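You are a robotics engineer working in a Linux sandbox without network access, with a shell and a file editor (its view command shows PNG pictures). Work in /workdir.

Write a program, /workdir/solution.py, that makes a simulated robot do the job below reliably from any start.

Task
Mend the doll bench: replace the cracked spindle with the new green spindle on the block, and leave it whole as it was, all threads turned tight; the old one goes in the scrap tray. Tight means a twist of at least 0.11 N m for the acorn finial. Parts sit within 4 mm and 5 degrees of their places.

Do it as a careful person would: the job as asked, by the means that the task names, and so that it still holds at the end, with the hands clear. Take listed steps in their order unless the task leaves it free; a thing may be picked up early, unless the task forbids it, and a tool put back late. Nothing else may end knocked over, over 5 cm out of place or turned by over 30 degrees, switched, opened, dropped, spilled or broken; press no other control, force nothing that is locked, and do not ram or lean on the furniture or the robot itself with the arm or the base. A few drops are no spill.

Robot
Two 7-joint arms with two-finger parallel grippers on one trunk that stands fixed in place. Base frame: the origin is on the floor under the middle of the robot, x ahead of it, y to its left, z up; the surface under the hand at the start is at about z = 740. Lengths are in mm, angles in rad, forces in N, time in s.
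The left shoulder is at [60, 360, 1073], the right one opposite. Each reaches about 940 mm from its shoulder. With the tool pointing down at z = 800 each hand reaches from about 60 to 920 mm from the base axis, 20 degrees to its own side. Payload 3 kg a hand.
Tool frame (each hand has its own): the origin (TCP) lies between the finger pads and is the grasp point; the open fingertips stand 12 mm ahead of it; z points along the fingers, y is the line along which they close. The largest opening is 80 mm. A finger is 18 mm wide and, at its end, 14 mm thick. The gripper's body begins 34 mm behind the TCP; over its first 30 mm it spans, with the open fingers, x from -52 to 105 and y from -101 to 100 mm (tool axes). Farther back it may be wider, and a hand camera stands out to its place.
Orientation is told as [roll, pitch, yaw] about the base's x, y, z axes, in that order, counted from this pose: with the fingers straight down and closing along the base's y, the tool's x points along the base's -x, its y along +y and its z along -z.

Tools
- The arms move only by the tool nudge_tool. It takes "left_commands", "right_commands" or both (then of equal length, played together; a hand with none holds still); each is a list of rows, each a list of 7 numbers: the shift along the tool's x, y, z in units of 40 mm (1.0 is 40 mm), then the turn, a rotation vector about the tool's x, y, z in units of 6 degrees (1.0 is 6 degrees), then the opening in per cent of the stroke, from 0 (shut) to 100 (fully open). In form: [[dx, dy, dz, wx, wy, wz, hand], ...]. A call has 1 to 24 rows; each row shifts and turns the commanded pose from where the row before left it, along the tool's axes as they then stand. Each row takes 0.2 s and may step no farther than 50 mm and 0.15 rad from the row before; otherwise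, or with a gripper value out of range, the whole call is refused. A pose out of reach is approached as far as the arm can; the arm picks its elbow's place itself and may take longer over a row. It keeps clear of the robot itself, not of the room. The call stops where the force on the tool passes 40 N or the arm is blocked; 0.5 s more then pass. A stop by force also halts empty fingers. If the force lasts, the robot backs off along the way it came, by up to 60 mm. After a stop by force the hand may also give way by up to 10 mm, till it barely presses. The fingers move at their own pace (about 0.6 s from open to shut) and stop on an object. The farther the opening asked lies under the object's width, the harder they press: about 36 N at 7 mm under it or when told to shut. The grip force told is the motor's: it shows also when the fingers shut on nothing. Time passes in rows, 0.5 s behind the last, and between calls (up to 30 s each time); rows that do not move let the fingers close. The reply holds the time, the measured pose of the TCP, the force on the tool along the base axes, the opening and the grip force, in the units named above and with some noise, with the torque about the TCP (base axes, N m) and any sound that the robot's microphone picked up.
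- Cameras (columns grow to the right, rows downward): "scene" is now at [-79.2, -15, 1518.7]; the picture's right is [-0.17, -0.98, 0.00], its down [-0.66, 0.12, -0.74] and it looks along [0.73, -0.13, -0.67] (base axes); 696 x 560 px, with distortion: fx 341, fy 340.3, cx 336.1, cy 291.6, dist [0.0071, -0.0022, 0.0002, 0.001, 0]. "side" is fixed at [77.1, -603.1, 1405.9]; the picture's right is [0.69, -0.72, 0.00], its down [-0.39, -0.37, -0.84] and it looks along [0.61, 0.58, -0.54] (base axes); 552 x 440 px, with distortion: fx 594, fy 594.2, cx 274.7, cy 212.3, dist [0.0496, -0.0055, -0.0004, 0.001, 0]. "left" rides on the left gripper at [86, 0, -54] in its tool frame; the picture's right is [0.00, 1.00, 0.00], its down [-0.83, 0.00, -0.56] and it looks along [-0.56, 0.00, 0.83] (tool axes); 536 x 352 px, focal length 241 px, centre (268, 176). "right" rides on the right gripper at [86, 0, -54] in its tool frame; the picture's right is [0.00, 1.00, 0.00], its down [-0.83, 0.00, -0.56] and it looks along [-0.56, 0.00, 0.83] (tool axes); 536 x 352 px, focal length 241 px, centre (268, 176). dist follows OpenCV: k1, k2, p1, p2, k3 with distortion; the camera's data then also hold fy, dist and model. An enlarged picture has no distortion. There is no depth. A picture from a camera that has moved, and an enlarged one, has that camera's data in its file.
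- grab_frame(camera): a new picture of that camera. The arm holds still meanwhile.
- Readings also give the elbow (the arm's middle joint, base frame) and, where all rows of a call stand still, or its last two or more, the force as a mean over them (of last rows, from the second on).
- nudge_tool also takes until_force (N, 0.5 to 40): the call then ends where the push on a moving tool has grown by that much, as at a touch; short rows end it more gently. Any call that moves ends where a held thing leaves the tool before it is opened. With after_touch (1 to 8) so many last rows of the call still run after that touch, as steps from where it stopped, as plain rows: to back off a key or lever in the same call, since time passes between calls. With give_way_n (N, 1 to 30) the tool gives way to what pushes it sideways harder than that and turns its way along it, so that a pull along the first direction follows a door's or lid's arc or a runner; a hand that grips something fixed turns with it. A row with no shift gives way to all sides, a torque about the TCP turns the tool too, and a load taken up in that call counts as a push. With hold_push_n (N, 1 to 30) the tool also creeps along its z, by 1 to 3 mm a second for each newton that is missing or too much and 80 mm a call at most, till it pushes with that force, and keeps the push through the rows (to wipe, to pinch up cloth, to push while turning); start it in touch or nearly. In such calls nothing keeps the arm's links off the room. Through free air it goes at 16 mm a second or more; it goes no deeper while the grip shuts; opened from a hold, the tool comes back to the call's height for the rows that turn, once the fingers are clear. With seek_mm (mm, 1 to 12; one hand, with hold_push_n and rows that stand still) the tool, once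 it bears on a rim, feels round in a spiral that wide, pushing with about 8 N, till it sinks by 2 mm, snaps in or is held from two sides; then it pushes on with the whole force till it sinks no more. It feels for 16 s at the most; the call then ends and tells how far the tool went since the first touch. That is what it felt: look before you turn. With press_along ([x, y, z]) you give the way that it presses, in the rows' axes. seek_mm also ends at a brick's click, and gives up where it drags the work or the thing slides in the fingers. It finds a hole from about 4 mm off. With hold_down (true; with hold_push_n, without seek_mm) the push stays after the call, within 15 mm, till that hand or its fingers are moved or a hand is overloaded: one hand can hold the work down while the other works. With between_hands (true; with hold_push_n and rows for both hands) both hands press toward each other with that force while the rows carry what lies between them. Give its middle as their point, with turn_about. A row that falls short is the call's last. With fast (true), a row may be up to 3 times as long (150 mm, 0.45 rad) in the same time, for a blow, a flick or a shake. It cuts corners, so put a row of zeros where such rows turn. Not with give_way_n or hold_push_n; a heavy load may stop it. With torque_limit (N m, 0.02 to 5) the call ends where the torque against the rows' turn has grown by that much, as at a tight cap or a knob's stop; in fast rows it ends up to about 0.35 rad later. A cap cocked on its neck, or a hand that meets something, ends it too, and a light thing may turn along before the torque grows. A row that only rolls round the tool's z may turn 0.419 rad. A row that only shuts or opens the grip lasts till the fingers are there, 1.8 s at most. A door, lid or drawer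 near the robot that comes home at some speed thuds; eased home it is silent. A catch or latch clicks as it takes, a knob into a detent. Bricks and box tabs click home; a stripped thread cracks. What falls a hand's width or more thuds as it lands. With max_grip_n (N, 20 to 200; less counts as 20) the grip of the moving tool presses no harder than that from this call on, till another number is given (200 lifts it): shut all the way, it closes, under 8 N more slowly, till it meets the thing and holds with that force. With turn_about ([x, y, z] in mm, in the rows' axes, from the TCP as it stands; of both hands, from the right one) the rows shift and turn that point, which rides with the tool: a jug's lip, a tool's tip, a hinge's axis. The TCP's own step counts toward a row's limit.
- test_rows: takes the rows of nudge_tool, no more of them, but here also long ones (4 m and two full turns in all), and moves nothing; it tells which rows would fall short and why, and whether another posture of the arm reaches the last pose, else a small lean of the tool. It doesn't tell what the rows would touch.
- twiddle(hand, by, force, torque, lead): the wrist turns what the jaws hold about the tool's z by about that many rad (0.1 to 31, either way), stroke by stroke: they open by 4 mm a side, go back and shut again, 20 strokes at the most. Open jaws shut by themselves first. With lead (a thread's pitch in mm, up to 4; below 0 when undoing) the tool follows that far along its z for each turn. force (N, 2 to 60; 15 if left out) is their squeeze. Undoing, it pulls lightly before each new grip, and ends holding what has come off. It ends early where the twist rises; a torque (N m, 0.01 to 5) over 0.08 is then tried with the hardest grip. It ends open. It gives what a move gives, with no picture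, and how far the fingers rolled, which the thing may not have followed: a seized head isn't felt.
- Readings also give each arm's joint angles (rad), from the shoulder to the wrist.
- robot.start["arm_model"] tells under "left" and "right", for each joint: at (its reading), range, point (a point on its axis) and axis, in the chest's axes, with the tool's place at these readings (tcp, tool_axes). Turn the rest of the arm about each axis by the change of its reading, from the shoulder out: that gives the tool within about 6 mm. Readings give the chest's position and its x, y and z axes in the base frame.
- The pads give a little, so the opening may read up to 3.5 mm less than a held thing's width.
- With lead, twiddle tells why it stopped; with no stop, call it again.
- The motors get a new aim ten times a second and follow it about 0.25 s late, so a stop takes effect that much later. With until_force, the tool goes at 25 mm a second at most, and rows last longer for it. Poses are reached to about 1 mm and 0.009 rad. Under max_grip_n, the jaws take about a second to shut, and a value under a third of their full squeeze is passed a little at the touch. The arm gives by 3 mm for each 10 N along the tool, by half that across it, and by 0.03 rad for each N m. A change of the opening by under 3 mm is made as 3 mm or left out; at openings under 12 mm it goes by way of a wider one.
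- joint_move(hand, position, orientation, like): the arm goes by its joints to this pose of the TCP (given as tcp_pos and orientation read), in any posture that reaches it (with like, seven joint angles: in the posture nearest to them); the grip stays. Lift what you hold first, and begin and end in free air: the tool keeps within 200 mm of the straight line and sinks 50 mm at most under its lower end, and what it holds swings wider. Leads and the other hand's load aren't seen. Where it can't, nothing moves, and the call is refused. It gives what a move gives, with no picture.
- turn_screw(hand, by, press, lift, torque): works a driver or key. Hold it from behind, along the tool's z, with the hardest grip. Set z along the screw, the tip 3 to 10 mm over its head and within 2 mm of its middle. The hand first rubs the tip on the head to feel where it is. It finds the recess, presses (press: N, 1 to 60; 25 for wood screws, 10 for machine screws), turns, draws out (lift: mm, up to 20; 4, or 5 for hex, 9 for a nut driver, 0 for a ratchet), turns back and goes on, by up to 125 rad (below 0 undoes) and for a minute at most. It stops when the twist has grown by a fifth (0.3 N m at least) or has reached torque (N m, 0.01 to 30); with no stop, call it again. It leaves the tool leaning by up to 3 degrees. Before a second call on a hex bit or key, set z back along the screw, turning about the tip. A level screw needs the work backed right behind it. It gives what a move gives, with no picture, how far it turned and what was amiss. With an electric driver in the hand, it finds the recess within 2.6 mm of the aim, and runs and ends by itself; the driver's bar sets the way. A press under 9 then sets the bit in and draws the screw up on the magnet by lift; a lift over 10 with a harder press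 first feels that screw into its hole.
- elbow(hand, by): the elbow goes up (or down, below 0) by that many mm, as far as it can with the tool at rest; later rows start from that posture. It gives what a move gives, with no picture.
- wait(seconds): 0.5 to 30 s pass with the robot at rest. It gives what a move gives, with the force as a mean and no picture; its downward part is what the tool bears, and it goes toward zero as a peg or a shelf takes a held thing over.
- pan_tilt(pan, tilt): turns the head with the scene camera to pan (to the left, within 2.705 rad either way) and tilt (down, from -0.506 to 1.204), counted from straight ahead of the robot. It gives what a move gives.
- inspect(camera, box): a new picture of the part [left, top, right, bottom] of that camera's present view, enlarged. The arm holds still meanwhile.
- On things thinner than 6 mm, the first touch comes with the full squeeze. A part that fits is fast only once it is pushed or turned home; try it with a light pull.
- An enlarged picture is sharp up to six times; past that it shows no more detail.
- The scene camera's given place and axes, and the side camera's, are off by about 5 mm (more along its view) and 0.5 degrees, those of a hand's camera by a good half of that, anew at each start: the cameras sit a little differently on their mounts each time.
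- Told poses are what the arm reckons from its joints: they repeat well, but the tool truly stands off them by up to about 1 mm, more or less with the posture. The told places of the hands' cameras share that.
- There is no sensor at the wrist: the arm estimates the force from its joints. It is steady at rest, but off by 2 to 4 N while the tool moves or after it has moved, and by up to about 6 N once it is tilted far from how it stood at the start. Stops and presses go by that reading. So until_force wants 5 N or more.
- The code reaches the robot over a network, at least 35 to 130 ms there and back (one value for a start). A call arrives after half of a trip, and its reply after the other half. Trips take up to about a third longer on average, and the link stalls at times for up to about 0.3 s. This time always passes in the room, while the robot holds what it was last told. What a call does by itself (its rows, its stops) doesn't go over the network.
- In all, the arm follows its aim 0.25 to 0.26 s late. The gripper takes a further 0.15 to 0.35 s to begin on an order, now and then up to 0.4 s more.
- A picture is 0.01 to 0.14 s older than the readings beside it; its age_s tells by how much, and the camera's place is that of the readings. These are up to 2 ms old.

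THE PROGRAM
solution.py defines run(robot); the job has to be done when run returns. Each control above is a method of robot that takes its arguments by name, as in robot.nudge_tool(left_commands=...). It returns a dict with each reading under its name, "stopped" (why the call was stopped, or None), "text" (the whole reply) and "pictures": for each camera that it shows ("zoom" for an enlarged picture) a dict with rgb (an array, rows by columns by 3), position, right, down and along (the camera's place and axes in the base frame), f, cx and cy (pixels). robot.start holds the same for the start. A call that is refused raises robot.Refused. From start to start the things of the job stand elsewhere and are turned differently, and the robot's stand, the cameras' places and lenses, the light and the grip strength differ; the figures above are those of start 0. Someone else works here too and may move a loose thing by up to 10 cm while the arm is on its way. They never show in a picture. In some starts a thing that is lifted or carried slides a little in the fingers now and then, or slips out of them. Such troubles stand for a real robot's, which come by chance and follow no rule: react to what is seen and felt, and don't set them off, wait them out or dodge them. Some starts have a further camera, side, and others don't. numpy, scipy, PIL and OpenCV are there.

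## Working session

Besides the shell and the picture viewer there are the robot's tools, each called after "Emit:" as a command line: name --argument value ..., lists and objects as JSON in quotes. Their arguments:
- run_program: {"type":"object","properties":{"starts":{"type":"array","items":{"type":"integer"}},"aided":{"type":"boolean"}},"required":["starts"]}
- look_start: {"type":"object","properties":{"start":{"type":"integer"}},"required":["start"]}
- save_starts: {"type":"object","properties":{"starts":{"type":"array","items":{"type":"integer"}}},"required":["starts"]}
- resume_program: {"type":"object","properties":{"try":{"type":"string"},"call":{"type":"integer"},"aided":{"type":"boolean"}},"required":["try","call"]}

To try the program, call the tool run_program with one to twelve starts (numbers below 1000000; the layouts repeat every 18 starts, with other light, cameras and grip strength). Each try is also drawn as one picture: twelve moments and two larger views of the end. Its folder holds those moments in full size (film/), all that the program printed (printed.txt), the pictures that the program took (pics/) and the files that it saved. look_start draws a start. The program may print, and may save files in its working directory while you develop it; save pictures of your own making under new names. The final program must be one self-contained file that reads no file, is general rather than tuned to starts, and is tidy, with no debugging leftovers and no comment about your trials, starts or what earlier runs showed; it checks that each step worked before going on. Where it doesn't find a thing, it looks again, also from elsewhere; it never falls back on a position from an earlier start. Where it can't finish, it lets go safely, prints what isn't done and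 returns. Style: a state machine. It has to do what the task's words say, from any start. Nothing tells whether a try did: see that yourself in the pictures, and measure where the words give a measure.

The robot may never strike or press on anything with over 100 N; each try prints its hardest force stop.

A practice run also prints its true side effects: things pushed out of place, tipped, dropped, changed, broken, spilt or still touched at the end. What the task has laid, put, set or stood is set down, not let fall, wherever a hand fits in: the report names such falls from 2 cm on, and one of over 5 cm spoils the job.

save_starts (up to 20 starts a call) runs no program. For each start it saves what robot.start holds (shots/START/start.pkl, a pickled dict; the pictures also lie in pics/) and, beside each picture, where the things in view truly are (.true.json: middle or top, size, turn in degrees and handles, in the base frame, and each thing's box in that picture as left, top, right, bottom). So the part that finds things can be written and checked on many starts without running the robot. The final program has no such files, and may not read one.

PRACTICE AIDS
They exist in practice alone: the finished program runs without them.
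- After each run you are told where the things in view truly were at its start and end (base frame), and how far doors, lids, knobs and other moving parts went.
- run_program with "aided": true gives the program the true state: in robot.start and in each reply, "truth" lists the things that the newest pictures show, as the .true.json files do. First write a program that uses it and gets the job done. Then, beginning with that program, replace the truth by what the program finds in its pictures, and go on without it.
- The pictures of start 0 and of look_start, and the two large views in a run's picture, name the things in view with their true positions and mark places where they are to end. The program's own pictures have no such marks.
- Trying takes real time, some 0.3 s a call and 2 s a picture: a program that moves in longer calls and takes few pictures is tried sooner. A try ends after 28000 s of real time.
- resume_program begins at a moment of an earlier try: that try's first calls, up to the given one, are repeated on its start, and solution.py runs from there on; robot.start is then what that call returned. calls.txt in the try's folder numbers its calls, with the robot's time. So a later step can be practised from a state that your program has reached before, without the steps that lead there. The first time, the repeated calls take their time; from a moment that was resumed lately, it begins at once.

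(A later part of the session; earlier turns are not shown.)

```bash
cd /workdir && head -c 29000 dev/src/p8_job.py
```

```text
# ------------------------------------------------------------------------------- the job

class State(enum.Enum):
    SURVEY = "find the bench, the tray and the new spindle"
    STUDY = "find the cracked spindle"
    TURN_BENCH = "turn the bench to suit both hands"
    TAKE_APART = "take off the finials, the crest board and the rail"
    PULL = "pull out the cracked spindle"
    SCRAP = "lay the cracked spindle in the tray"
    BUILD = "fit the new spindle, the rail, the crest board and the finials"
    CHECK_FIT = "check the part last fitted"
    REFIT = "take back a part that doesn't sit right"
    TIGHTEN = "tighten the finials"
    INSPECT = "check that all parts sit right"
    TURN_BACK = "stand the bench as it stood"
    LEAVE = "take the hands away"
    RECOVER = "find out how things stand"
    DONE = "done"


MOST_SETBACKS = 14
HOLD_FORCE = 28
PUSH_FORCE = 30
CANTS = (3, -4, 5.5, -2.5, 4, -6, 7)    # degrees; pads that are canted bite on a spindle
BOARD_AIMS = (0.9, 1.8, 0.0, 2.5)
SEATED = 3.5
TIGHTENING_GRIPS = (29, 29, 32, 36)     # the fingers slip at about 0.008 N m for each newton
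TRIAL_TWIST = 0.11 + 0.07               # N m: tight, and the most that the reading is off by
THREAD_LENGTH = THREAD_TURNS * THREAD_PITCH


def inward(finial):
    """Yaws of a hand over this finial, from the bench's own, whose camera faces the bench."""
    return np.array([-25, 0, 25]) * DEG + np.pi * (finial.seat[0, 3] > 0)


def unscrewed(finial):
    return finial.rest[2, 3] > ACORN_Z + 1


def misfit(part, seen, wanted):
    """How far, in mm, a part is seen from the pose it should have on the bench."""
    if seen is None:
        return np.inf
    return np.linalg.norm(apply(seen, part.skin) - apply(wanted, part.skin), axis=1).max()


class Job:
    def __init__(self, robot):
        readings = dict(robot.start)
        self.failures = (Setback, robot.Refused)
        self.hands = [Hand(robot, name, readings) for name in ("left", "right")]
        self.holder, self.worker = self.hands
        self.scene = Scene(self.hands, Camera("scene", readings["pictures"]["scene"]))
        self.bench = self.scene.bench
        self.plan = None
        self.views = []
        self.first_pose = None      # of the bench
        self.held_at = None         # the spot of the seat that the holder presses on
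        self.fitted = None          # the part last put on the bench
        self.lost = None            # a part that has left the jaws
        self.tight = []             # the finials that have stood the trial twist
        self.state = State.SURVEY
        self.interrupted = None     # the state to go on with after a recovery

    def run(self):
        setbacks = 0
        while self.state is not State.DONE:
            try:
                self.state = getattr(self, self.state.name.lower())()
            except self.failures as setback:
                print(f"Trying to {self.state.value}: {setback}.")
                if self.state is not State.RECOVER:
                    self.state, self.interrupted = State.RECOVER, self.state
                setbacks += 1
                if setbacks > MOST_SETBACKS:
                    return self.give_up()
        print("The bench is mended.")

    def back_off(self, hand):
        """Frees a hand from what it was at; a part that it has lost is looked for round there."""
        hand.aim = hand.pose
        if hand.load and abs(hand.width - hand.load.width) > 4:
            self.lost, hand.load = hand.load, None
            self.lost.pose = footing(hand.pose)
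        if hand is self.holder and self.held_at:
            return self.let_go()
        if not hand.load:
            hand.open(min(max(hand.width + 8, 24), 80))
        if hand.aim[2, 3] < 1100:
            hand.reach(raised(hand.aim, 50), 10)

    def give_up(self):
        steps = [lambda: self.back_off(self.worker), lambda: self.back_off(self.holder)]
        steps += [lambda hand=hand: self.park(hand) for hand in self.hands if hand.load]
        steps += [lambda: self.rest(self.worker), lambda: self.rest(self.holder)]
        for step in steps:
            try:
                step()
            except self.failures as setback:
                print(f"Letting go: {setback}.")
        states = list(State)
        left = states[states.index(self.interrupted):states.index(State.LEAVE)]
        print("Not done:", "; ".join(state.value for state in left) or State.LEAVE.value)

    # ---- looking

    def overview(self, round_number):
        """Views from the hands and the head, from other places in each round."""
        x, y, z = ((520, 250, 1200), (640, 190, 1150), (430, 350, 1230))[round_number % 3]
        for hand in sorted(self.hands, key=lambda each: each.side * each.aim[1, 3]):
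            self.scene.travel(hand, tool_pose((x, hand.side * y, z), 0), None if hand.load else 80)
        return [self.scene.look(hand) for hand in self.hands] + [self.scene.look()]

    def find_crack(self):
        scene = self.scene
        for side in (-90, 90, -60, -120, 60, 120):
            goal = self.plan.lookout(side * DEG, 110, 265)
            if goal is not None:
                scene.travel(self.worker, goal)
                view = scene.look_at_back(self.worker)
                if not scene.track(self.bench, [view]):
                    raise Setback("the bench isn't where it was")
                marks = scene.crack_marks(view)
                if marks.max() > 0.1 + 2 * np.sort(marks)[-2]:
                    return scene.spindles[int(marks.argmax())]
        raise Setback("no spindle shows a crack")

    def stand_by(self):
        """Brings the holder to where it sees the bench's back."""
        self.let_go()
        goal = self.plan.watch_pose()
        if gap(self.holder.aim, goal)[0] > 25:
            self.bring_holder(goal, 80)

    def bring_holder(self, goal, opening):
        if self.plan.on_holders_side(self.worker.aim):
            self.rest(self.worker)
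        self.scene.travel(self.holder, goal, opening)

    def watch(self):
        """The holder's view of the bench's back, with its camera set right by the bench."""
        self.stand_by()
        view = self.scene.look_at_back(self.holder)
        result = fit(self.bench.whole(), self.bench.pose, [view], np.zeros(6),
                     self.scene.background(self.bench), 12, [self.holder.camera])
        if result.support < FOUND:
            raise Setback("the bench isn't where it was")
        return view

    def has_fallen_home(self, part, views):
        """Tells whether a lost part has dropped into its place on the block or on the bench."""
        scene, before = self.scene, part.pose
        if part is scene.new:
            part.put_on(scene.stand, IN_STAND)
            if scene.track(part, views, 8):
                return True
            part.put_on(None)
            part.pose = before
        rest = scene.on_bench(part, self.watch())
        if rest is None:
            return False
        part.put_on(self.bench, rest)
        if self.interrupted is State.BUILD:
            self.fitted, self.interrupted = part, State.CHECK_FIT
        return True

    def find_again(self, thing, views):
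        return (isinstance(thing, Part) and self.has_fallen_home(thing, views)
                or any(self.scene.locate(thing, views, radius) for radius in (150, np.inf)))

    # ---- holding the bench

    def hold(self, spot):
        """Has the holder press the seat down at this spot."""
        hand = self.holder
        if self.held_at == spot and hand.read("wrist_force")[2] > HOLD_FORCE - 12:
            return
        if self.held_at:
            self.lift_holder()
        else:
            self.bring_holder(hold_poses(self.bench.pose, spot)[0], 24)
            self.scene.refind(self.bench, self.worker)
            hand.move(hold_poses(self.bench.pose, spot)[1], 30)
        over, on = hold_poses(self.bench.pose, spot)[2:]
        self.held_at = spot
        hand.move(over, 15)
        hand.reach(on, 4)
        hand.push(HOLD_FORCE, hold_down=True)
        if hand.read("wrist_force")[2] < HOLD_FORCE - 12 or abs(hand.pose[2, 3] - on[2, 3]) > 5:
            self.let_go()
            raise Setback("the holder doesn't bear on the seat")

    def lift_holder(self):
        self.holder.aim = self.holder.pose
        self.holder.move(raised(self.holder.aim, 16), 8)

    def let_go(self):
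        if self.held_at:
            high, back = hold_poses(self.bench.pose, self.held_at)[:2]
            self.held_at = None
            self.lift_holder()
            self.holder.move(back, 20)
            self.holder.move(high, 30)

    def rest(self, hand):
        if hand is self.holder:
            self.let_go()
        self.scene.travel(hand, tool_pose((400, hand.side * 430, 1180), 0))

    # ---- moving the bench

    def carry_bench(self, goal):
        """Lifts the bench a little by its crest board and stands it at the goal."""
        hand, crest = self.worker, self.scene.crest
        for _ in range(3):
            shift, angle = gap(self.bench.pose, goal)
            if shift < 10 and angle < 4 * DEG:
                return
            way = np.array(self.plan.bench_way(goal)[0])
            grasp = max(crest.grasps(), key=lambda g: hand.arm.solve(way @ crest.seat @ g)[1].min())
            self.approach(hand, crest, [grasp], 40)
            path = [where @ crest.seat @ grasp for where in self.plan.bench_way(goal)[0]]
            self.close_on(hand, crest, path[0])
            hand.reach(raised(path[0], 6), 3)
            hand.follow([raised(where, 6) for where in path])
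            hand.reach(at_height(hand.aim, path[0][2, 3]), 3)
            self.bench.settle(footing(hand.pose @ np.linalg.inv(crest.seat @ grasp)))
            hand.open(40)
            hand.move(raised(hand.aim, 75), 25)
            self.scene.refind(self.bench, hand)
        raise Setback("the bench won't stand where it should")

    # ---- handling parts

    def approach(self, hand, part, grasps, opening, others=()):
        """Brings the open hand over a part and sees it there; returns the best of the grasps.

        The other grasps serve only where there is no room for the first.
        """
        scene, options = self.scene, {"opening": opening, "skip": [part]}
        for _ in range(4):
            cramped = others and scene.access(hand, part.pose @ grasps, **options).max() < 2
            choice = others if cramped else grasps
            costs = [abs(grasp[0, 3]) / 5 + abs(tilt_of(grasp)) * 12 if cramped else 0 for grasp in choice]
            for index in scene.by_room(hand, part.pose @ choice, costs, **options)[:12]:
                grasp = choice[index]
                if scene.way(hand, raised(part.pose @ grasp, 62), opening):
                    break
            scene.travel(hand, raised(part.pose @ grasp, 62), opening)
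            if scene.refind(self.bench if part.base is self.bench else part, hand) < 8:
                return grasp
        raise Setback(f"the {part.name} keeps moving")

    def lower_onto(self, hand, goal):
        above = raised(goal, 30)
        hand.go(hand.arm.between(hand.aim, above, 20, 0.1) + hand.arm.between(above, goal, 8, 0.1))

    def close_on(self, hand, part, goal):
        self.lower_onto(hand, goal)
        hand.shut()
        if abs(hand.width - part.width) > 3.5:
            raise Setback(f"the jaws closed to {hand.width} mm on the {part.name}")

    def take(self, hand, part, grasps, others=()):
        """Grips a part where it is."""
        grasp = self.approach(hand, part, grasps, max(part.width + 17, 30), others)
        if part.round and part.pose[2, 2] > 0.9:
            part.pose, grasp = part.pose @ turn("z", yaw_of(grasp)), turn("z", -yaw_of(grasp)) @ grasp
        goal = part.pose @ grasp
        self.close_on(hand, part, goal)
        off = (np.linalg.inv(goal) @ hand.pose)[:3, 3] * (1, 0, 1)
        hand.load, hand.grip = part, np.linalg.inv(grasp @ pose(off))
        part.put_on(None)

    def take_off(self, part):
        """Lifts a loose part off the bench; a board that is wedged askew, by its low end."""
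        hand, rest = self.worker, part.rest
        grasps = part.grasps()
        if part.round:
            grasps = [tool_pose(UP * part.grip_z, yaw) for yaw in inward(part)]
        elif abs(rest[2, 0]) > 2 * DEG:
            upright = pose(axes=rest[:3, :3].T)
            grasps = [pose((-92 * np.sign(rest[2, 0]), 0, 0)) @ upright @ grasp for grasp in grasps]
        self.take(hand, part, grasps)
        start = hand.aim
        stop = hand.reach(raised(start, 5), 2)
        if stop or part.round and hand.resting_force() < -9:
            hand.reach(start, 2)
            hand.load = None
            part.put_on(self.bench, rest)
            raise Setback(f"the {part.name} doesn't come off")
        hand.move(raised(start, part.clear), 5)

    def draw_out(self, part, goal, cant):
        """One pull on a spindle, from the height at which the palm meets its tip."""
        hand = self.worker
        self.lower_onto(hand, raised(goal, 11))
        hand.sink(goal, 5)
        start = at_height(goal, hand.pose[2, 3] + 0.5)
        hand.move(start)
        hand.shut()
        cant *= np.sign(start[:3, 1] @ self.bench.pose[:3, 1])
        canted = start @ pose(PAD_MIDDLE) @ turn("x", cant) @ pose(-PAD_MIDDLE)
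        stop = hand.follow([canted] + [raised(canted, h) for h in np.arange(0, 22.6, 1.25)])
        force = hand.resting_force()
        if not stop and force > -7 and abs(hand.width - part.width) < 2:
            hand.load, hand.grip = part, HANGING
            part.put_on(None)
        else:
            hand.open(24)
            hand.move(raised(goal, 62))

    def release(self, hand, where, base=None):
        """Opens the hand on the held part, which is then at that pose, and rises."""
        part = hand.load
        hand.open(part.width + 14)
        hand.load, part.pose = None, where
        if base:
            part.put_on(base, np.linalg.inv(base.pose) @ where)
        hand.move(raised(hand.aim, 62), 15)

    def park(self, hand):
        scene, part = self.scene, hand.load
        where = self.plan.parking_pose(hand)
        scene.travel(hand, raised(where @ np.linalg.inv(hand.grip), 30))
        scene.check_grip(hand, scene.look(hand))
        goal = where @ np.linalg.inv(hand.grip)
        hand.reach(raised(goal, 8), 10)
        hand.reach(raised(goal, -0.7), 3)
        self.release(hand, where)
        scene.refind(part, hand)

    def lay(self, hand, laying):
        """Lays the spindle down; a hanging one is stood on its foot and tipped between the fingers."""
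        part, first = hand.load, laying.arc[0]
        self.scene.travel(hand, raised(first, 45))
        hand.move(raised(first, 6), 12)
        stop = hand.follow([raised(first, 2), *laying.arc], max_grip_n=20)
        if stop and gap(hand.pose, laying.arc[-1])[0] > 20:
            raise Setback(f"laying the spindle down was stopped: {stop}")
        self.release(hand, laying.spindle)
        self.scene.refind(part, hand)

    # ---- putting parts on the bench

    def loose_seat(self, part):
        return raised(part.seat, THREAD_LENGTH * (part in self.scene.finials))

    def over_seat(self, seat, height, back=0.0):
        """The worker's pose with its load this far over a seat, and toward the bench's rear."""
        return self.bench.pose @ pose((0, back, height)) @ seat @ np.linalg.inv(self.worker.grip)

    def height_over(self, seat):
        return self.worker.pose[2, 3] - self.over_seat(seat, 0)[2, 3]

    def fit_part(self, part, seat):
        """Brings the held part down into this seat on the bench and lets go of it there."""
        hand, scene = self.worker, self.scene
        yaws = inward(part) if part in scene.finials else np.arange(0, 360, 10 if part.round else 360) * DEG
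        seats = [seat @ turn("z", yaw) for yaw in yaws]
        seat = seats[scene.by_room(hand, [self.over_seat(seat, 0) for seat in seats],
                                   opening=part.width + 14, touch=self.bench.members())[0]]
        enter = self.plug_in if part is scene.new else self.set_on if part.round else self.slide_on
        above = STUD_TOP + 28 - seat[2, 3]
        near = part.clear - (seat - part.seat)[2, 3]
        scene.travel(hand, self.over_seat(seat, above, 40))
        scene.refind(self.bench, hand)
        hand.move(self.over_seat(seat, above))
        for attempt in range(4):
            hand.move(self.over_seat(seat, near))
            scene.refind(self.bench, hand)
            scene.check_grip(hand, self.watch())
            if enter(seat, near - 4, attempt):
                break
            hand.move(at_height(hand.aim, self.over_seat(seat, near)[2, 3]), 6)
        else:
            self.park(hand)
            raise Setback(f"the {part.name} doesn't go into its place")
        self.fitted = part
        self.release(hand, self.bench.pose @ seat, self.bench)

    def plug_in(self, seat, height, attempt):
        """Presses the spindle into its hole; tells whether it went in."""
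        hand = self.worker
        hand.move(self.over_seat(seat, height), 4)
        hand.sink(self.over_seat(seat, 8), 5)
        if attempt:
            hand.push(8, seek_mm=3)
        self.press_home(PUSH_FORCE)
        hand.grip = HANGING
        return self.height_over(seat) < 8

    def press_home(self, force):
        """Pushes ever harder on the spindle, with the palm, till it sinks no more at this force."""
        hand = self.worker
        for share in (0.5, 0.75, 1, 1, 1, 1):
            before = hand.pose[2, 3]
            hand.push(share * force)
            if share == 1 and before - hand.pose[2, 3] < 1:
                break

    def set_on(self, seat, height, attempt):
        """Sets a finial on its stud; tells whether the stud has entered it."""
        hand = self.worker
        hand.move(self.over_seat(seat, height, 0.3), 4)
        hand.sink(self.over_seat(seat, -1.5, 0.3), 5)
        if attempt and self.height_over(seat) > 1.5:
            hand.push(8, seek_mm=3)
        return self.height_over(seat) <= 1.5

    def slide_on(self, seat, height, attempt):
        """Lowers a board on the posts, unless one end catches and tips it in the fingers.

        It is aimed a little to the rear, where the bench gives way most easily.
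        """
        hand, grip, back = self.worker, self.worker.grip, BOARD_AIMS[attempt]
        started = TENON_TOP - 5.5 - seat[2, 3]
        hand.move(self.over_seat(seat, height, back), 4)
        hand.reach(self.over_seat(seat, started, back), 2)
        self.scene.check_grip(hand, self.watch())
        if gap(grip, hand.grip)[1] > 1.3 * DEG or self.height_over(seat) > started + 3:
            return False
        hand.grip = grip
        hand.sink(self.over_seat(seat, -1.5, back / 2), 5)
        if 1.5 < self.height_over(seat) < 11:
            hand.push(12)
        return True

    # ---- the finials' threads

    def over_finial(self, finial):
        """Brings the open hand over a finial; returns the pose for a low grip across the arch."""
        finial.put_on(self.bench, pose(finial.rest[:3, 3]))
        self.approach(self.worker, finial, [tool_pose(UP * 17, yaw) for yaw in inward(finial)], 33.6)
        grips = np.array([self.bench.pose @ finial.seat @ tool_pose(UP * 17, yaw) for yaw in (0, np.pi)])
        grip = grips[np.argmax(self.worker.arm.solve(grips)[1])]
        self.worker.move(at_height(grip, self.worker.aim[2, 3]), 40)
        return grip

    def loosen(self, finial, grip):
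        """A short stroke with a hard grip, low on a finial that is down on the crest board."""
        hand = self.worker
        forth = [grip @ turn("z", a * DEG) for a in np.linspace(35, -35, 7)]
        self.close_on(hand, finial, forth[0])
        stop = hand.follow(forth[1:])
        hand.open(33.6)
        if stop:
            raise Setback(f"the stroke was stopped: {stop}")

    def wring(self, finial, grip):
        """Turns a finial home till the fingers slip, and then tries whether it is tight."""
        hand = self.worker
        forth = [grip @ turn("z", a * DEG) for a in np.linspace(-33, 33, 11)]
        self.lower_onto(hand, forth[0])
        for force in TIGHTENING_GRIPS:
            for options in ({}, {"torque_limit": TRIAL_TWIST}):
                hand.move(forth[0])
                hand.shut(force)
                stop = hand.follow(forth[1:], **options)
                gripped = abs(hand.width - finial.width) < 3.5
                hand.open(33.6)
                if not gripped or stop and "torque" not in stop:
                    raise Setback(f"the fingers lost the finial: {stop}")
            if stop:
                hand.move(raised(hand.aim, 62), 20)
                return
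        raise Setback("the finial doesn't come tight")

    def spin(self, finial, way, turns):
        """Long strokes with a light grip, high enough for the fingers to pass over the arch."""
        hand = self.worker
        place = (self.bench.pose @ finial.seat)[:3, 3] + 25 * UP
        hand.move(tool_pose(place, yaw_of(hand.aim)), 10, 30.4)
        ends = (hand.read("joint angles")[6] - hand.arm.limits[6] + (-0.25, 0.25)) * hand.arm.sign
        hand.go(hand.roll(hand.aim, way * min(way * ends)))
        start, stroke = hand.aim, np.ptp(ends)
        forth = hand.roll(start, way * stroke)
        for _ in range(int(np.ceil(turns * 2 * np.pi / stroke))):
            stop = hand.play([(where, 0.0) for where in [start, *forth, forth[-1]]], max_grip_n=20)
            if stop or abs(hand.width - finial.width) > 3.5:
                raise Setback(f"the fingers lost the finial: {stop or hand.width}")
            stop = hand.play([(where, 30.4) for where in [*forth[::-1], start]])
            if stop:
                raise Setback(f"the stroke was stopped: {stop}")
        hand.move(raised(start, 55), 25)

    # ---- the states

    def survey(self):
        scene = self.scene
        for round_number in range(3):
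            self.views = self.overview(round_number)
            if scene.search(self.bench, self.views):
                scene.track(self.bench, self.views, 5, [view.camera for view in self.views])
                if scene.search(scene.tray, self.views) & scene.search(scene.stand, self.views):
                    scene.map = TableMap(self.views, scene.solids())
                    toward = scene.new.pose[1, 3] - scene.tray.pose[1, 3]
                    self.worker, self.holder = sorted(self.hands, key=lambda h: -h.side * toward)
                    self.plan = Planner(scene, self.worker, self.holder)
                    return State.STUDY
        raise Setback("the bench, the tray or the new spindle isn't to be seen")

    def study(self):
        hand, scene = self.worker, self.scene
        self.rest(self.holder)
        goals = [self.plan.lookout(side * DEG, 45, 310) for side in (0, 90, 180, 270)]
        for goal in sorted((g for g in goals if g is not None), key=hand.arm.unwound_yaw, reverse=True):
            scene.travel(hand, goal, 60)
            self.views.append(scene.look(hand))
        cameras = [scene.head_camera] + [each.camera for each in self.hands]
        if not (scene.track(self.bench, self.views, 12, cameras)
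                and scene.track(scene.tray, self.views, 8) and scene.track(scene.new, self.views, 8)):
            return State.SURVEY
        scene.map = TableMap(self.views, scene.solids())
        scene.cracked = self.find_crack()
        scene.cracked.name = "cracked spindle"
        scene.cracked.rests = scene.new.rests = [LYING]
        scene.new.seat = scene.cracked.seat
        self.first_pose = self.bench.pose
        return State.TURN_BENCH

    def turn_bench(self):
        self.carry_bench(self.plan.work_pose())
        return State.TAKE_APART

    def take_apart(self):
        hand, scene = self.worker, self.scene
        part = hand.load or next((part for part in (*scene.finials, scene.crest, scene.rail)
                                  if part.base is self.bench), None)
        if part is None:
            return State.PULL
        if not hand.load:
            self.hold(self.plan.thread_spot)
            if part in scene.finials:
                grip = self.over_finial(part)
                if not unscrewed(part):
                    self.loosen(part, grip)
                    part.put_on(self.bench, raised(part.seat, THREAD_LENGTH))
                    self.spin(part, 1, THREAD_TURNS + 0.4)
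                else:
                    self.spin(part, 1, 1.5)
            self.take_off(part)
        self.park(hand)
        return State.TAKE_APART

    def pull(self):
        hand, part = self.worker, self.scene.cracked
        for cant in CANTS:
            if part.base is not self.bench:
                break
            self.hold(self.plan.pull_spot)
            grasp = self.approach(hand, part, part.grasps(), 24)
            self.draw_out(part, part.pose @ grasp, cant * DEG)
        if part.base is self.bench:
            raise Setback("the spindle is stuck")
        if hand.load:
            hand.move(at_height(hand.aim, TABLE_Z + STUD_TOP + part.grip_z + 20), 20)
            self.scene.refind(self.bench, hand)
        return State.SCRAP

    def scrap(self):
        scene, part = self.scene, self.scene.cracked
        if part.base is self.bench:
            return State.PULL
        hand = next((hand for hand in self.hands if hand.load), None)
        if hand is None:
            rest = np.linalg.inv(scene.tray.pose) @ part.pose
            if (abs(apply(rest, part.skin))[:, :2] < TRAY_SIZE).all():
                part.put_on(scene.tray, rest)
                return State.BUILD
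            hand = max(self.hands, key=lambda each: self.plan.scrap_grasps(each)[1])
            self.rest(self.worker if hand is self.holder else self.holder)
            self.take(hand, part, self.plan.scrap_grasps(hand)[0])
            hand.move(raised(hand.aim, 40), 10)
        other = self.worker if hand is self.holder else self.holder
        self.rest(other)
        laying, room = self.plan.tray_laying(hand, hand.grip)
        if room < 11 and room < self.plan.scrap_grasps(other)[1] - 7:
            self.lay(hand, self.plan.handover_laying(hand, other))
            return State.SCRAP
        if room < 0:
            raise Setback("the tray is out of reach")
        scene.travel(hand, raised(laying.arc[0], 90))
        scene.refind(scene.tray, hand)
        self.lay(hand, self.plan.tray_laying(hand, hand.grip)[0])
        return State.SCRAP

    def build(self):
        hand, scene = self.worker, self.scene
        part = next((part for part in (scene.new, scene.rail, scene.crest, *scene.finials[::-1])
                     if part.base is not self.bench), None)
        if part is None:
            return State.TIGHTEN
        if not hand.load:
            if part is scene.new or self.plan.on_holders_side(part.pose):
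                self.rest(self.holder)
            self.take(hand, part, part.grasps(), [] if part is scene.new else part.awkward_grasps())
            hand.move(raised(hand.aim, 25), 5)
        if abs(hand.grip[0, 2]) > 0.17 or abs(hand.grip[0, 3]) > 15:
            self.park(hand)
            return State.BUILD
        self.stand_by()
        self.fit_part(part, self.loose_seat(part))
        return State.CHECK_FIT

    def check_fit(self):
        scene, part = self.scene, self.fitted
        scene.refind(self.bench, self.worker)
        rest = scene.on_bench(part, self.watch())
        if misfit(part, rest, self.loose_seat(part)) < SEATED:
            part.put_on(self.bench, self.loose_seat(part))
            return State.BUILD
        part.put_on(None if rest is None else self.bench, rest)
        self.state = State.REFIT
        raise Setback(f"the {part.name} isn't in its place")

    def refit(self):
        hand, part = self.worker, self.fitted
        if part is self.scene.new and part.base is self.bench:
            self.take(hand, part, part.grasps())
            self.press_home(PUSH_FORCE + 6)
            self.release(hand, self.bench.pose @ part.seat, self.bench)
            return State.CHECK_FIT
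        if part.base is self.bench:
            self.hold(self.plan.thread_spot)
            self.take_off(part)
        if hand.load:
            self.park(hand)
        return State.BUILD

    def tighten(self):
        for finial in self.scene.finials:
            if finial not in self.tight:
                self.hold(self.plan.thread_spot)
                if unscrewed(finial):
                    self.over_finial(finial)
                    self.spin(finial, -1, THREAD_TURNS + 1.4)
                    finial.put_on(self.bench, finial.seat)
                self.wring(finial, self.over_finial(finial))
                self.tight.append(finial)
        return State.INSPECT

    def inspect(self):
        scene = self.scene
        scene.refind(self.bench, self.worker)
        view = self.watch()
    
```

```bash
cd /workdir && tail -c +28900 dev/src/p8_job.py; cat dev/build.py dev/debug.py dev/sub.py dev/off.py; cat dev/sum.sh dev/lg.sh; cat dev/x5.py
```

```text
    scene = self.scene
        scene.refind(self.bench, self.worker)
        view = self.watch()
        for part in (scene.new, scene.rail, scene.crest):
            if misfit(part, scene.on_bench(part, view), part.seat) > SEATED + 1.5:
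                raise Setback(f"the {part.name} is out of its place")
        for finial in scene.finials:
            if misfit(finial, scene.on_bench(finial, view), finial.seat) > 1.3:
                finial.put_on(self.bench, raised(finial.seat, THREAD_LENGTH))
                self.tight.remove(finial)
                return State.TIGHTEN
        return State.TURN_BACK

    def turn_back(self):
        self.rest(self.holder)
        self.carry_bench(self.plan.home_pose(self.first_pose))
        return State.LEAVE

    def leave(self):
        self.rest(self.worker)
        return State.DONE

    def recover(self):
        scene = self.scene
        self.back_off(self.worker)
        self.back_off(self.holder)
        if scene.cracked is None:
            return State.SURVEY
        missing = [thing for thing in scene.standing([self.lost]) if thing.base is None]
        for round_number in range(3):
            views = self.overview(round_number)
            missing = [thing for thing in missing if not scene.track(thing, views, 8)]
            missing = [thing for thing in missing if not self.find_again(thing, views)]
            if self.lost and self.find_again(self.lost, views):
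                self.lost = None
            if not missing and not self.lost:
                scene.map = TableMap(views, scene.solids())
                return self.interrupted
        raise Setback(f"the {(self.lost or missing[0]).name} isn't to be seen")


def run(robot):
    Job(robot).run()
"""build.py [final] [stop=state] [resume=run:call] [exp=file]"""
import sys,glob,base64
src=''.join(open(f).read() for f in sorted(glob.glob('/workdir/dev/src/p*.py')))
a=dict((x.split('=')+[''])[:2] for x in sys.argv[1:])
if 'final' not in a:
    src+='\nSTOP_AT=%r\nRESUME=None\nEXPERIMENT=None\n'%a.get('stop')
    src+='MAXREC=%s\n'%a.get('rec',99)
    if 'resume' in a:
        run,n=a['resume'].split(':'); src+='RESUME=(%d,%r)\n'%(int(n),base64.b64encode(open(f'/workdir/runs/{run}/s{int(n):04d}.bin','rb').read()).decode())
    src+=open('/workdir/dev/debug.py').read()
    if 'exp' in a: src+=open(a['exp']).read()
open('/workdir/solution.py','w').write(src)
compile(src,'solution.py','exec')


# ---- development wrapper
import pickle, time, traceback, base64, zlib
LOG=open('log.txt','w')
_print=print
def print(*a):
    line=' '.join(str(x) for x in a).replace('\n',' ')
    LOG.write(line+'\n'); LOG.flush()
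    if line.startswith(('Trying','The bench','Not done','ERR')): _print(line)
np.set_printoptions(suppress=True,precision=2,linewidth=200)
DBG={'n':0,'truth':{}, 'pics':0}
def truth_bench():
    th=DBG.get('last') or []
    s=[t for t in th if t['name']=='doll bench seat']
    if not s: return None
    s=s[0]; T=pose(s['centre'])@turn('z',s['yaw']*DEG)@pose((0,32.5,-101))
    A=[(0,-32.5)];B=[s['centre'][:2]]
    for t in th:
        if 'centre' not in t or t is s: continue
        l=apply(np.linalg.inv(T),t['centre'])
        if abs(l[1])<3 and 110<l[2]<216 and t['tilt']<2:
            xs=np.array([-88,-51,-17,0,17,51,88]); x=xs[np.argmin(abs(xs-l[0]))]
            if abs(x-l[0])<2.5 and ('spindle' not in t['name'] or 'rail' in t['name'] or abs(l[2]-117)<2): A.append((x,0));B.append(t['centre'][:2])
    A=np.array(A,float);B=np.array(B,float); a=A-A.mean(0); b=B-B.mean(0)
    num=(a[:,0]*b[:,1]-a[:,1]*b[:,0]).sum()+57.3**2*np.sin(s['yaw']*DEG); den=(a*b).sum()+57.3**2*np.cos(s['yaw']*DEG)
    R=turn('z',np.arctan2(num,den))
    return pose((*(B.mean(0)-R[:2,:2]@A.mean(0)),740))@R
def short(t): return f"{t['name'][:12]} {[int(x) for x in t['centre']]} {t['yaw']:.0f}/{t['tilt']}".replace(', ',',')
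_call=Hand.call
def call(self,control,/,**k):
    r=_call(self,control,**k); DBG['n']+=1
    if r.get('truth') and control in('grab_frame','inspect'): DBG['last']=r['truth']
    if control not in('grab_frame','inspect'):
        L=self.readings;h=self.name
        extra=[l[:260] for l in r['text'].split('\n') if not l.startswith(('left_','right_','chest','head','time_s','right joints','left joints','stopped','stops so far'))]
        rows=k.get(h+'_commands',[])
        print(f"  {DBG['n']} {control[:5]} {h[0]} t{L['time_s']:.0f} n{len(rows)} {L[h+'_tcp_pos']} e{np.round((self.pose-self.aim)[:3,3],1).tolist()} y{yaw_of(self.pose)/DEG:.1f} t{tilt_of(self.pose)/DEG:.1f} F{L[h+'_wrist_force']} Tz{L[h+'_wrist_torque'][2]} w{L[h+'_gripper_width']} g{L[h+'_finger_force']} q{np.round(L[h+'_joint angles'],2).tolist()} {r['stopped'] or ''} {extra or ''}".replace(', ',','))
    return r
Hand.call=call
_view=Scene.view_of
def view_of(self,camera,picture,hand):
    v=_view(self,camera,picture,hand); DBG['pics']+=1
    rec=dict(picture=dict(picture,rgb=cv2.imencode('.png',picture['rgb'])[1]),hand=hand and hand.name,truth=DBG.get('last'),error=v.camera.error.copy(),
        fingers=hand and (hand.width,hand.pose),balls=[b for o in self.hands if o is not hand for b in zip(*o.balls_now())],
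        loads=[(h.load and self.things.index(h.load),h.grip,None,h.pose) for h in self.hands],
        things=[(t.name,t.pose,getattr(t,'base',None) and self.things.index(t.base),getattr(t,'rest',None)) for t in self.things])
    pickle.dump(rec,open(f"v{DBG['n']:04d}.pkl",'wb'))
    print(f"  {DBG['n']} view {hand and hand.name}")
    for t in self.things:
        if t.pose is None or not DBG.get('last') or not self.map: continue
        h=next((h for h in self.hands if h.load is t),None)
        P=h.pose@h.grip if h else t.pose
        c=apply(P,(0,-32.5,101) if t is self.bench else (28,0,12) if t is self.stand else (t.boxes[:,0].min(0)+t.boxes[:,1].max(0))/2)
        key={'bench':'seat','tray':'scrap tray','block':'block','rail':'rail','crest board':'crest','finial':'acorn','cracked spindle':'cracked'}.get(t.name)
        if t is self.new: key='green spindle'
        if key is None: continue
        ts=[x for x in DBG['last'] if 'centre' in x and key in x['name']]
        if len(ts)<{'acorn':2,'green spindle':4}.get(key,1): continue
        x=min(ts,key=lambda x:np.linalg.norm(c-x['centre'])); d=np.linalg.norm(c-x['centre'])
        if d>7 and DBG.get(('odd',id(t)))!=x['centre']: DBG['odd',id(t)]=x['centre']; print(f"    ODD {t.name} held={bool(h)} believed {c.round()} truth {short(x)}")
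    return v
Scene.view_of=view_of
_fit=fit
def fit(shape,start,views,play,others=(),reach=12,calibrate=()):
    r=_fit(shape,start,views,play,others,reach,calibrate); DBG['fit']=r; return r
_track=Scene.track
def track(self,thing,views,*a,**k):
    before=thing.pose; ok=_track(self,thing,views,*a,**k); r=DBG['fit']
    d=np.linalg.inv(before)@thing.pose
    msg=f"    track {thing.name} ok={ok} s{r.support:.2f} n{r.count} at {thing.pose[:3,3]} moved {d[:3,3]} {heading(d[:3,0])/DEG:.2f}"
    if thing is self.bench:
        T=truth_bench()
        if T is not None: e=np.linalg.inv(T)@thing.pose; msg+=f" ERR {e[:2,3]} {heading(e[:3,0])/DEG:.2f}"
    elif DBG.get('last'):
        c=apply(thing.pose,(thing.boxes[:,0].min(0)+thing.boxes[:,1].max(0))/2)
        t=min((t for t in DBG['last'] if 'centre' in t),key=lambda t:np.linalg.norm(c-t['centre']),default=None)
        if t: msg+=f" ERR {c-t['centre']} {short(t)}"
    print(msg); return ok
Scene.track=track
_grip=Scene.check_grip
def check_grip(self,hand,view):
    part=hand.load; g=hand.grip; _grip(self,hand,view); r=DBG['fit']; d=np.linalg.inv(hand.pose)@r.pose
    msg=f"    grip {part.name} {view.camera.name} s{r.support:.2f} n{r.count} shift {d[:3,3]} pitch {d[0,2]/DEG:.1f} foot {(d@g-g)[:3,3]} used={g is not hand.grip}"
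    if DBG.get('last'):
        c=apply(hand.pose@hand.grip,(part.boxes[:,0].min(0)+part.boxes[:,1].max(0))/2)
        t=min((t for t in DBG['last'] if 'centre' in t),key=lambda t:np.linalg.norm(c-t['centre']),default=None)
        if t: msg+=f" ERR {hand.pose[:3,:3].T@(c-t['centre'])} tilt {t['tilt']}"
    print(msg)
Scene.check_grip=check_grip
_misfit=misfit
def misfit(part,rest,wanted):
    x=_misfit(part,rest,wanted)
    print(f"    misfit {part.name} {x:.1f} "+('' if rest is None else f"{(rest-wanted)[:3,3]} {rest[2,0]/DEG:.1f}")); return x
_search=Scene.search
def search(self,thing,*a,**k):
    ok=_search(self,thing,*a,**k); print(f"    search {thing.name} ok={ok} s{DBG.get('found')} {thing.pose[:3,3] if ok else ''}"); return ok
Scene.search=search
_find=find
def find(*a,**k):
    r=_find(*a,**k); DBG['found']=round(r.support,2); return r
def dump(job):
    r=job.hands[0].robot; v=job.views; job.views=[]; rd=job.hands[0].readings
    for h in job.hands: h.robot=None; h.readings=None
    fl=job.failures; job.failures=None
    def plain(o):
        if isinstance(o,(Job,Hand,Arm,Camera,Thing,Room,TableMap,Planner)):
            if id(o) in memo: return ('ref',memo[id(o)])
            memo[id(o)]=len(memo); n=memo[id(o)]
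            return ('obj',n,type(o).__name__,{k:plain(x) for k,x in o.__dict__.items() if k not in('distances','shape','boxes','skin')})
        if isinstance(o,State): return ('state',o.name)
        if isinstance(o,list): return ('list',[plain(x) for x in o])
        return ('val',o)
    memo={}
    data=plain(job)
    for h in job.hands: h.robot=r; h.readings=rd
    job.views=v; job.failures=fl
    return zlib.compress(pickle.dumps(data))
def load(blob,robot):
    memo={}
    def build(d):
        if d[0]=='ref': return memo[d[1]]
        if d[0]=='state': return State[{'CHECK':'LEAVE'}.get(d[1],d[1])]
        if d[0]=='list': return [build(x) for x in d[1]]
        if d[0]=='val': return d[1]
        o=object.__new__(globals()[d[2]]); memo[d[1]]=o
        for k,x in d[3].items(): setattr(o,k,build(x))
        if isinstance(o,Thing):
            o.shape={'bench':FRAME,'tray':TRAY,'block':STAND,'rail':RAIL,'crest board':CREST,'finial':ACORN}.get(o.name,SPINDLE); o.boxes,o.skin=bounds(o.shape),skin(o.shape)
        if isinstance(o,TableMap):
            o.distances=(ndimage.distance_transform_edt(np.arange(o.SHAPE[2])*o.CELL>=o.heights[...,None])-0.5)*o.CELL
        return o
    job=build(pickle.loads(zlib.decompress(blob)))
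    rd=dict(robot.start) if robot else {}
    for h in job.hands: h.robot=robot; h.readings=rd
    job.failures=(Setback,robot.Refused) if robot else (Setback,)
    job.__dict__.setdefault('tight',[]); job.__dict__.setdefault('lost',None); job.__dict__.setdefault('fitted',None); job.__dict__.setdefault('interrupted',None)
    for t in job.scene.things: t.__dict__.setdefault('base',None); t.__dict__.setdefault('rest',None)
    for t in job.scene.spindles+[job.scene.new]: t.grip_z,t.width=SPINDLE_GRIP_Z,10.8
    return job
def wrap(name):
    f=getattr(Job,name)
    def g(self):
        print(f"== {name} after call {DBG['n']} t={self.worker.readings['time_s']} cpu={time.process_time():.0f}")
        open(f"s{DBG['n']:04d}.bin",'wb').write(dump(self))
        DBG[name]=DBG.get(name,0)+1
        if name==STOP_AT or DBG.get('recover',0)>MAXREC: raise KeyboardInterrupt
        return f(self)
    setattr(Job,name,g)
for st in State:
    if st is not State.DONE: wrap(st.name.lower())
def run(robot):
    try:
        if RESUME:
            job=load(base64.b64decode(RESUME[1]),robot); DBG['n']=RESUME[0]
            for h in job.hands: h.aim=h.pose; h.__dict__.setdefault('hardest',36.0)
        else: job=Job(robot)
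        if EXPERIMENT: EXPERIMENT(job)
        else: job.run()
    except KeyboardInterrupt: pass
    except Exception:
        print('ERR',traceback.format_exc()[-900:])
def sub(p,*pairs):
    import glob
    p=glob.glob('/workdir/dev/src/'+p+'*.py')[0]; s=open(p).read()
    for a,b in zip(pairs[::2],pairs[1::2]):
        assert s.count(a)==1,(s.count(a),a)
        s=s.replace(a,b)
    open(p,'w').write(s)
def between(p,start,end,new):
    import glob
    p=glob.glob('/workdir/dev/src/'+p+'*.py')[0]; s=open(p).read()
    a=s.index(start); b=s.index(end,a+1) if end else len(s)
    open(p,'w').write(s[:a]+new+s[b:])
exec(open('/workdir/dev/vt.py').read())
import builtins
_dbg=open('/workdir/dev/debug.py').read()
import zlib,base64
exec(_dbg[_dbg.index('def load(blob'):_dbg.index('def wrap(name')])
import re
def state(run,n=None):
    fs=sorted(glob.glob(f'/workdir/runs/{run}/s*.bin')); f=fs[-1] if n is None else f'/workdir/runs/{run}/s{n:04d}.bin'
    job=load(open(f,'rb').read(),None); n=int(f[-8:-4])
    rd=job.hands[0].readings
    for h in job.hands:
        ls=[l for l in open(f'/workdir/runs/{run}/log.txt') if re.match(r'  \d+ \w+ '+h.name[0]+' t',l) and int(l.split()[0])<=n]
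        q=json.loads(re.search(r' q(\[.*?\])',ls[-1]).group(1))
        rd[h.name+'_joint angles']=q; rd[h.name+'_gripper_width']=float(re.search(r' w([\d.]+)',ls[-1]).group(1)); rd[h.name+'_tcp_pos']=h.aim[:3,3]
        rd[h.name+'_orientation']=Rotation.from_matrix(h.aim[:3,:3]*(-1,1,-1)).as_euler('xyz')
    return job
def first(s): return os.path.basename(glob.glob(f'/workdir/runs/01[678]_start{s}')[0])
def plan_image(job,extra=(),k=0.45):
    m=job.scene.map; x0,x1,y0,y1=330,1130,-700,500
    im=np.zeros((int((x1-x0)*k),int((y1-y0)*k),3),np.uint8)
    X,Y=np.meshgrid(x1-np.arange(im.shape[0])/k,y1-np.arange(im.shape[1])/k,indexing='ij')
    i=np.clip(np.rint((X-250)/10).astype(int),0,99); j=np.clip(np.rint((Y+850)/10).astype(int),0,169)
    im[:]=np.where(m.top[i,j][...,None],(150,190,220),(60,60,60)); im[...,0]+=(m.heights[i,j]/280*190).astype(np.uint8)*(~m.top[i,j])
    def px(p): return np.rint(np.column_stack([(y1-p[:,1])*k,(x1-p[:,0])*k])).astype(np.int32)
    col={GREEN:(0,150,0),YELLOW:(0,230,230),GREY:(120,110,110),PALE:(200,230,250),PLAIN:(0,0,0),HIDDEN:(0,0,0)}
    for s in sorted(job.scene.solids(),key=lambda s:s.corners[:,2].max()): cv2.fillConvexPoly(im,cv2.convexHull(px(s.corners)),col[s.colour])
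    for sol,c in extra:
        for s in sol: cv2.polylines(im,[cv2.convexHull(px(s.corners))],True,c,1)
    return im
def rec_view(run,n,job):
    r=pickle.load(open(f'/workdir/runs/{run}/v{n:04d}.pkl','rb')); p=dict(r['picture']); p['rgb']=cv2.imdecode(p['rgb'],1)
    cam=object.__new__(Camera); cam.error=r['error']; sc=job.scene
    v=View(cam,p,placed(finger_solids(r['fingers'][0]),r['fingers'][1]) if r['fingers'] else [],r['balls'])
    for t,(name,ps,base,rest) in zip(sc.things,r['things']): t.pose=ps; t.riders=[]
    for t,(name,ps,base,rest) in zip(sc.things,r['things']):
        if isinstance(t,Part):
            t.base=None if base is None else sc.things[base]; t.rest=rest
            if t.base: t.base.riders.append(t)
    for h,(l,g,b,ps) in zip(job.hands,r['loads']):
        h.load=None if l is None else sc.things[l]; h.grip=g; h.bias=b; h.aim=ps
        h.readings[h.name+'_tcp_pos']=ps[:3,3]; h.readings[h.name+'_orientation']=Rotation.from_matrix(ps[:3,:3]*(-1,1,-1)).as_euler('xyz')
    return v,p['rgb'],r
#!/bin/bash
# sum.sh prefix : key lines of each run
for d in /workdir/runs/$1_*; do echo "--- $(basename $d) $(grep '^==' $d/log.txt | tail -1 | sed 's/after call //') grip $(grep -oE ' g[0-9]+' $d/log.txt | tr -d ' g' | sort -n | tail -1) pulls $(awk '/^== /{p=($2=="pull")} p&&/ wait /' $d/log.txt | wc -l) misfits $(grep misfit $d/log.txt | sed -E 's/ +misfit [a-z ]*//; s/ .*//' | tr '\n' ' ')"
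awk '/^  [0-9]+ /{n=$1} /ODD|Trying|ERR T|Letting|Not done|ok=False|sound|heard/{print n":"$0}' $d/log.txt | sed -E 's/ +/ /g; s/([0-9]\.[0-9])[0-9]+/\1/g; s/ q\[[^]]*\]//; s/Trying to [^:]*:/!!/; s/ at \[.*//' | cut -c1-${W:-140} | head -${N:-8}; done
#!/bin/bash
# lg.sh run from to : compact log between call numbers
awk -v a=$2 -v b=$3 '/^  [0-9]+ /{n=$1} n>=a&&n<=b' /workdir/runs/$1/log.txt | sed -E 's/ q\[[^]]*\]//; s/ +/ /g; s/\[ /[/g; s/ nudge//; s/ view (left|right|None)$/ V/; s/ ok=True//; s/ at \[[^]]*\]//' | cut -c1-${W:-170}

def tr(job,key):
    job.scene.look(job.worker); job.scene.look()
    print('TRUTH',[short(t) for t in DBG['last'] if key in t['name'] and 'centre' in t])
    return [t for t in DBG['last'] if key in t['name'] and 'centre' in t]
def EXPERIMENT(job):
    sc=job.scene; h=job.worker
    job.rest(job.holder)
    fs=list(sc.finials)
    for lean,z in ((60,26),(70,34),(85,50),(60,120),(30,150),(0,200)):
        f=fs[0]
        job.take(h,f,[tool_pose(UP*18,y*DEG,-28*DEG) for y in range(0,360,15)])
        h.move(raised(h.aim,60)); g=h.grip; h.grip=np.linalg.inv(tool_pose(UP*z,0,lean*DEG)); where=job.plan.parking_pose(h)
        sc.travel(h,raised(where@np.linalg.inv(h.grip),1)); job.release(h,where); h.call('wait',seconds=2); print('no',lean+28,z,where[:3,3])
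        t=min(tr(job,'acorn'),key=lambda t:np.linalg.norm(where[:3,3]-t['centre']))
        f.pose=pose((*t['centre'][:2],740))
        if t['tilt']>10: fs.pop(0)
        if not fs: break
    job.overview(0)
    for f in sc.finials:
        box=apply(f.pose,list(itertools.product((-150,150),(-150,150),(0,100))))
        sc.look(h,box); sc.look(job.holder,box)
    open(f"s{DBG['n']:04d}.bin",'wb').write(dump(job))
```

```bash
cd /workdir; ls runs | tail -30; cat dev/show.py dev/raw.py
```

```text
025_start13
026_start13
027_start1008
027_start1009
027_start1010
027_start1011
028_start1011
029_start1011
030_start1011
031_start1011
032_start1011
033_start1011
034_start1011
035_start1011
036_start1011
037_start1011
038_start1011
039_start1012
039_start1013
039_start1014
039_start1015
040_start1012
041_start1016
041_start1017
041_start1018
041_start1019
041_start1020
042_start1017
043_start1016
044_start1016
"""show.py run n n n : overlays of the things as believed"""
exec(open('/workdir/dev/off.py').read())
run=sys.argv[1]; job=state(run); ims=[]
for n in sys.argv[2:]:
    v,rgb,r=rec_view(run,int(n),job); sol=job.scene.solids()
    for h in job.hands:
        if h.load: sol+=placed(h.load.shape,h.pose@h.grip)
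    im=overlay(v,rgb,sol,s=min(700/rgb.shape[1],460/rgb.shape[0])); cv2.putText(im,n,(5,20),0,0.7,(255,255,255),2); ims.append(im)
cv2.imwrite('/workdir/pics/show.png',grid(ims,2))
import pickle,cv2,sys,numpy as np
ims=[]
for n in sys.argv[2:]:
    r=pickle.load(open(f'/workdir/runs/{sys.argv[1]}/v{int(n):04d}.pkl','rb')); im=cv2.imdecode(r['picture']['rgb'],1)[...,::-1]
    print(im.shape,round(r['picture']['f']))
    s=min(600/im.shape[1],500/im.shape[0]); im=cv2.resize(im,None,fx=s,fy=s); c=np.zeros((500,600,3),np.uint8); c[:im.shape[0],:im.shape[1]]=im; ims.append(c)
while len(ims)%2: ims.append(ims[0]*0)
cv2.imwrite('/workdir/pics/a.png',np.vstack([np.hstack(ims[i:i+2]) for i in range(0,len(ims),2)]))
```

```bash
cd /workdir && cp -r dev/src dev/src_bak_1020 && python3 dev/build.py rec=4 && echo ok
```

```text
ok
```

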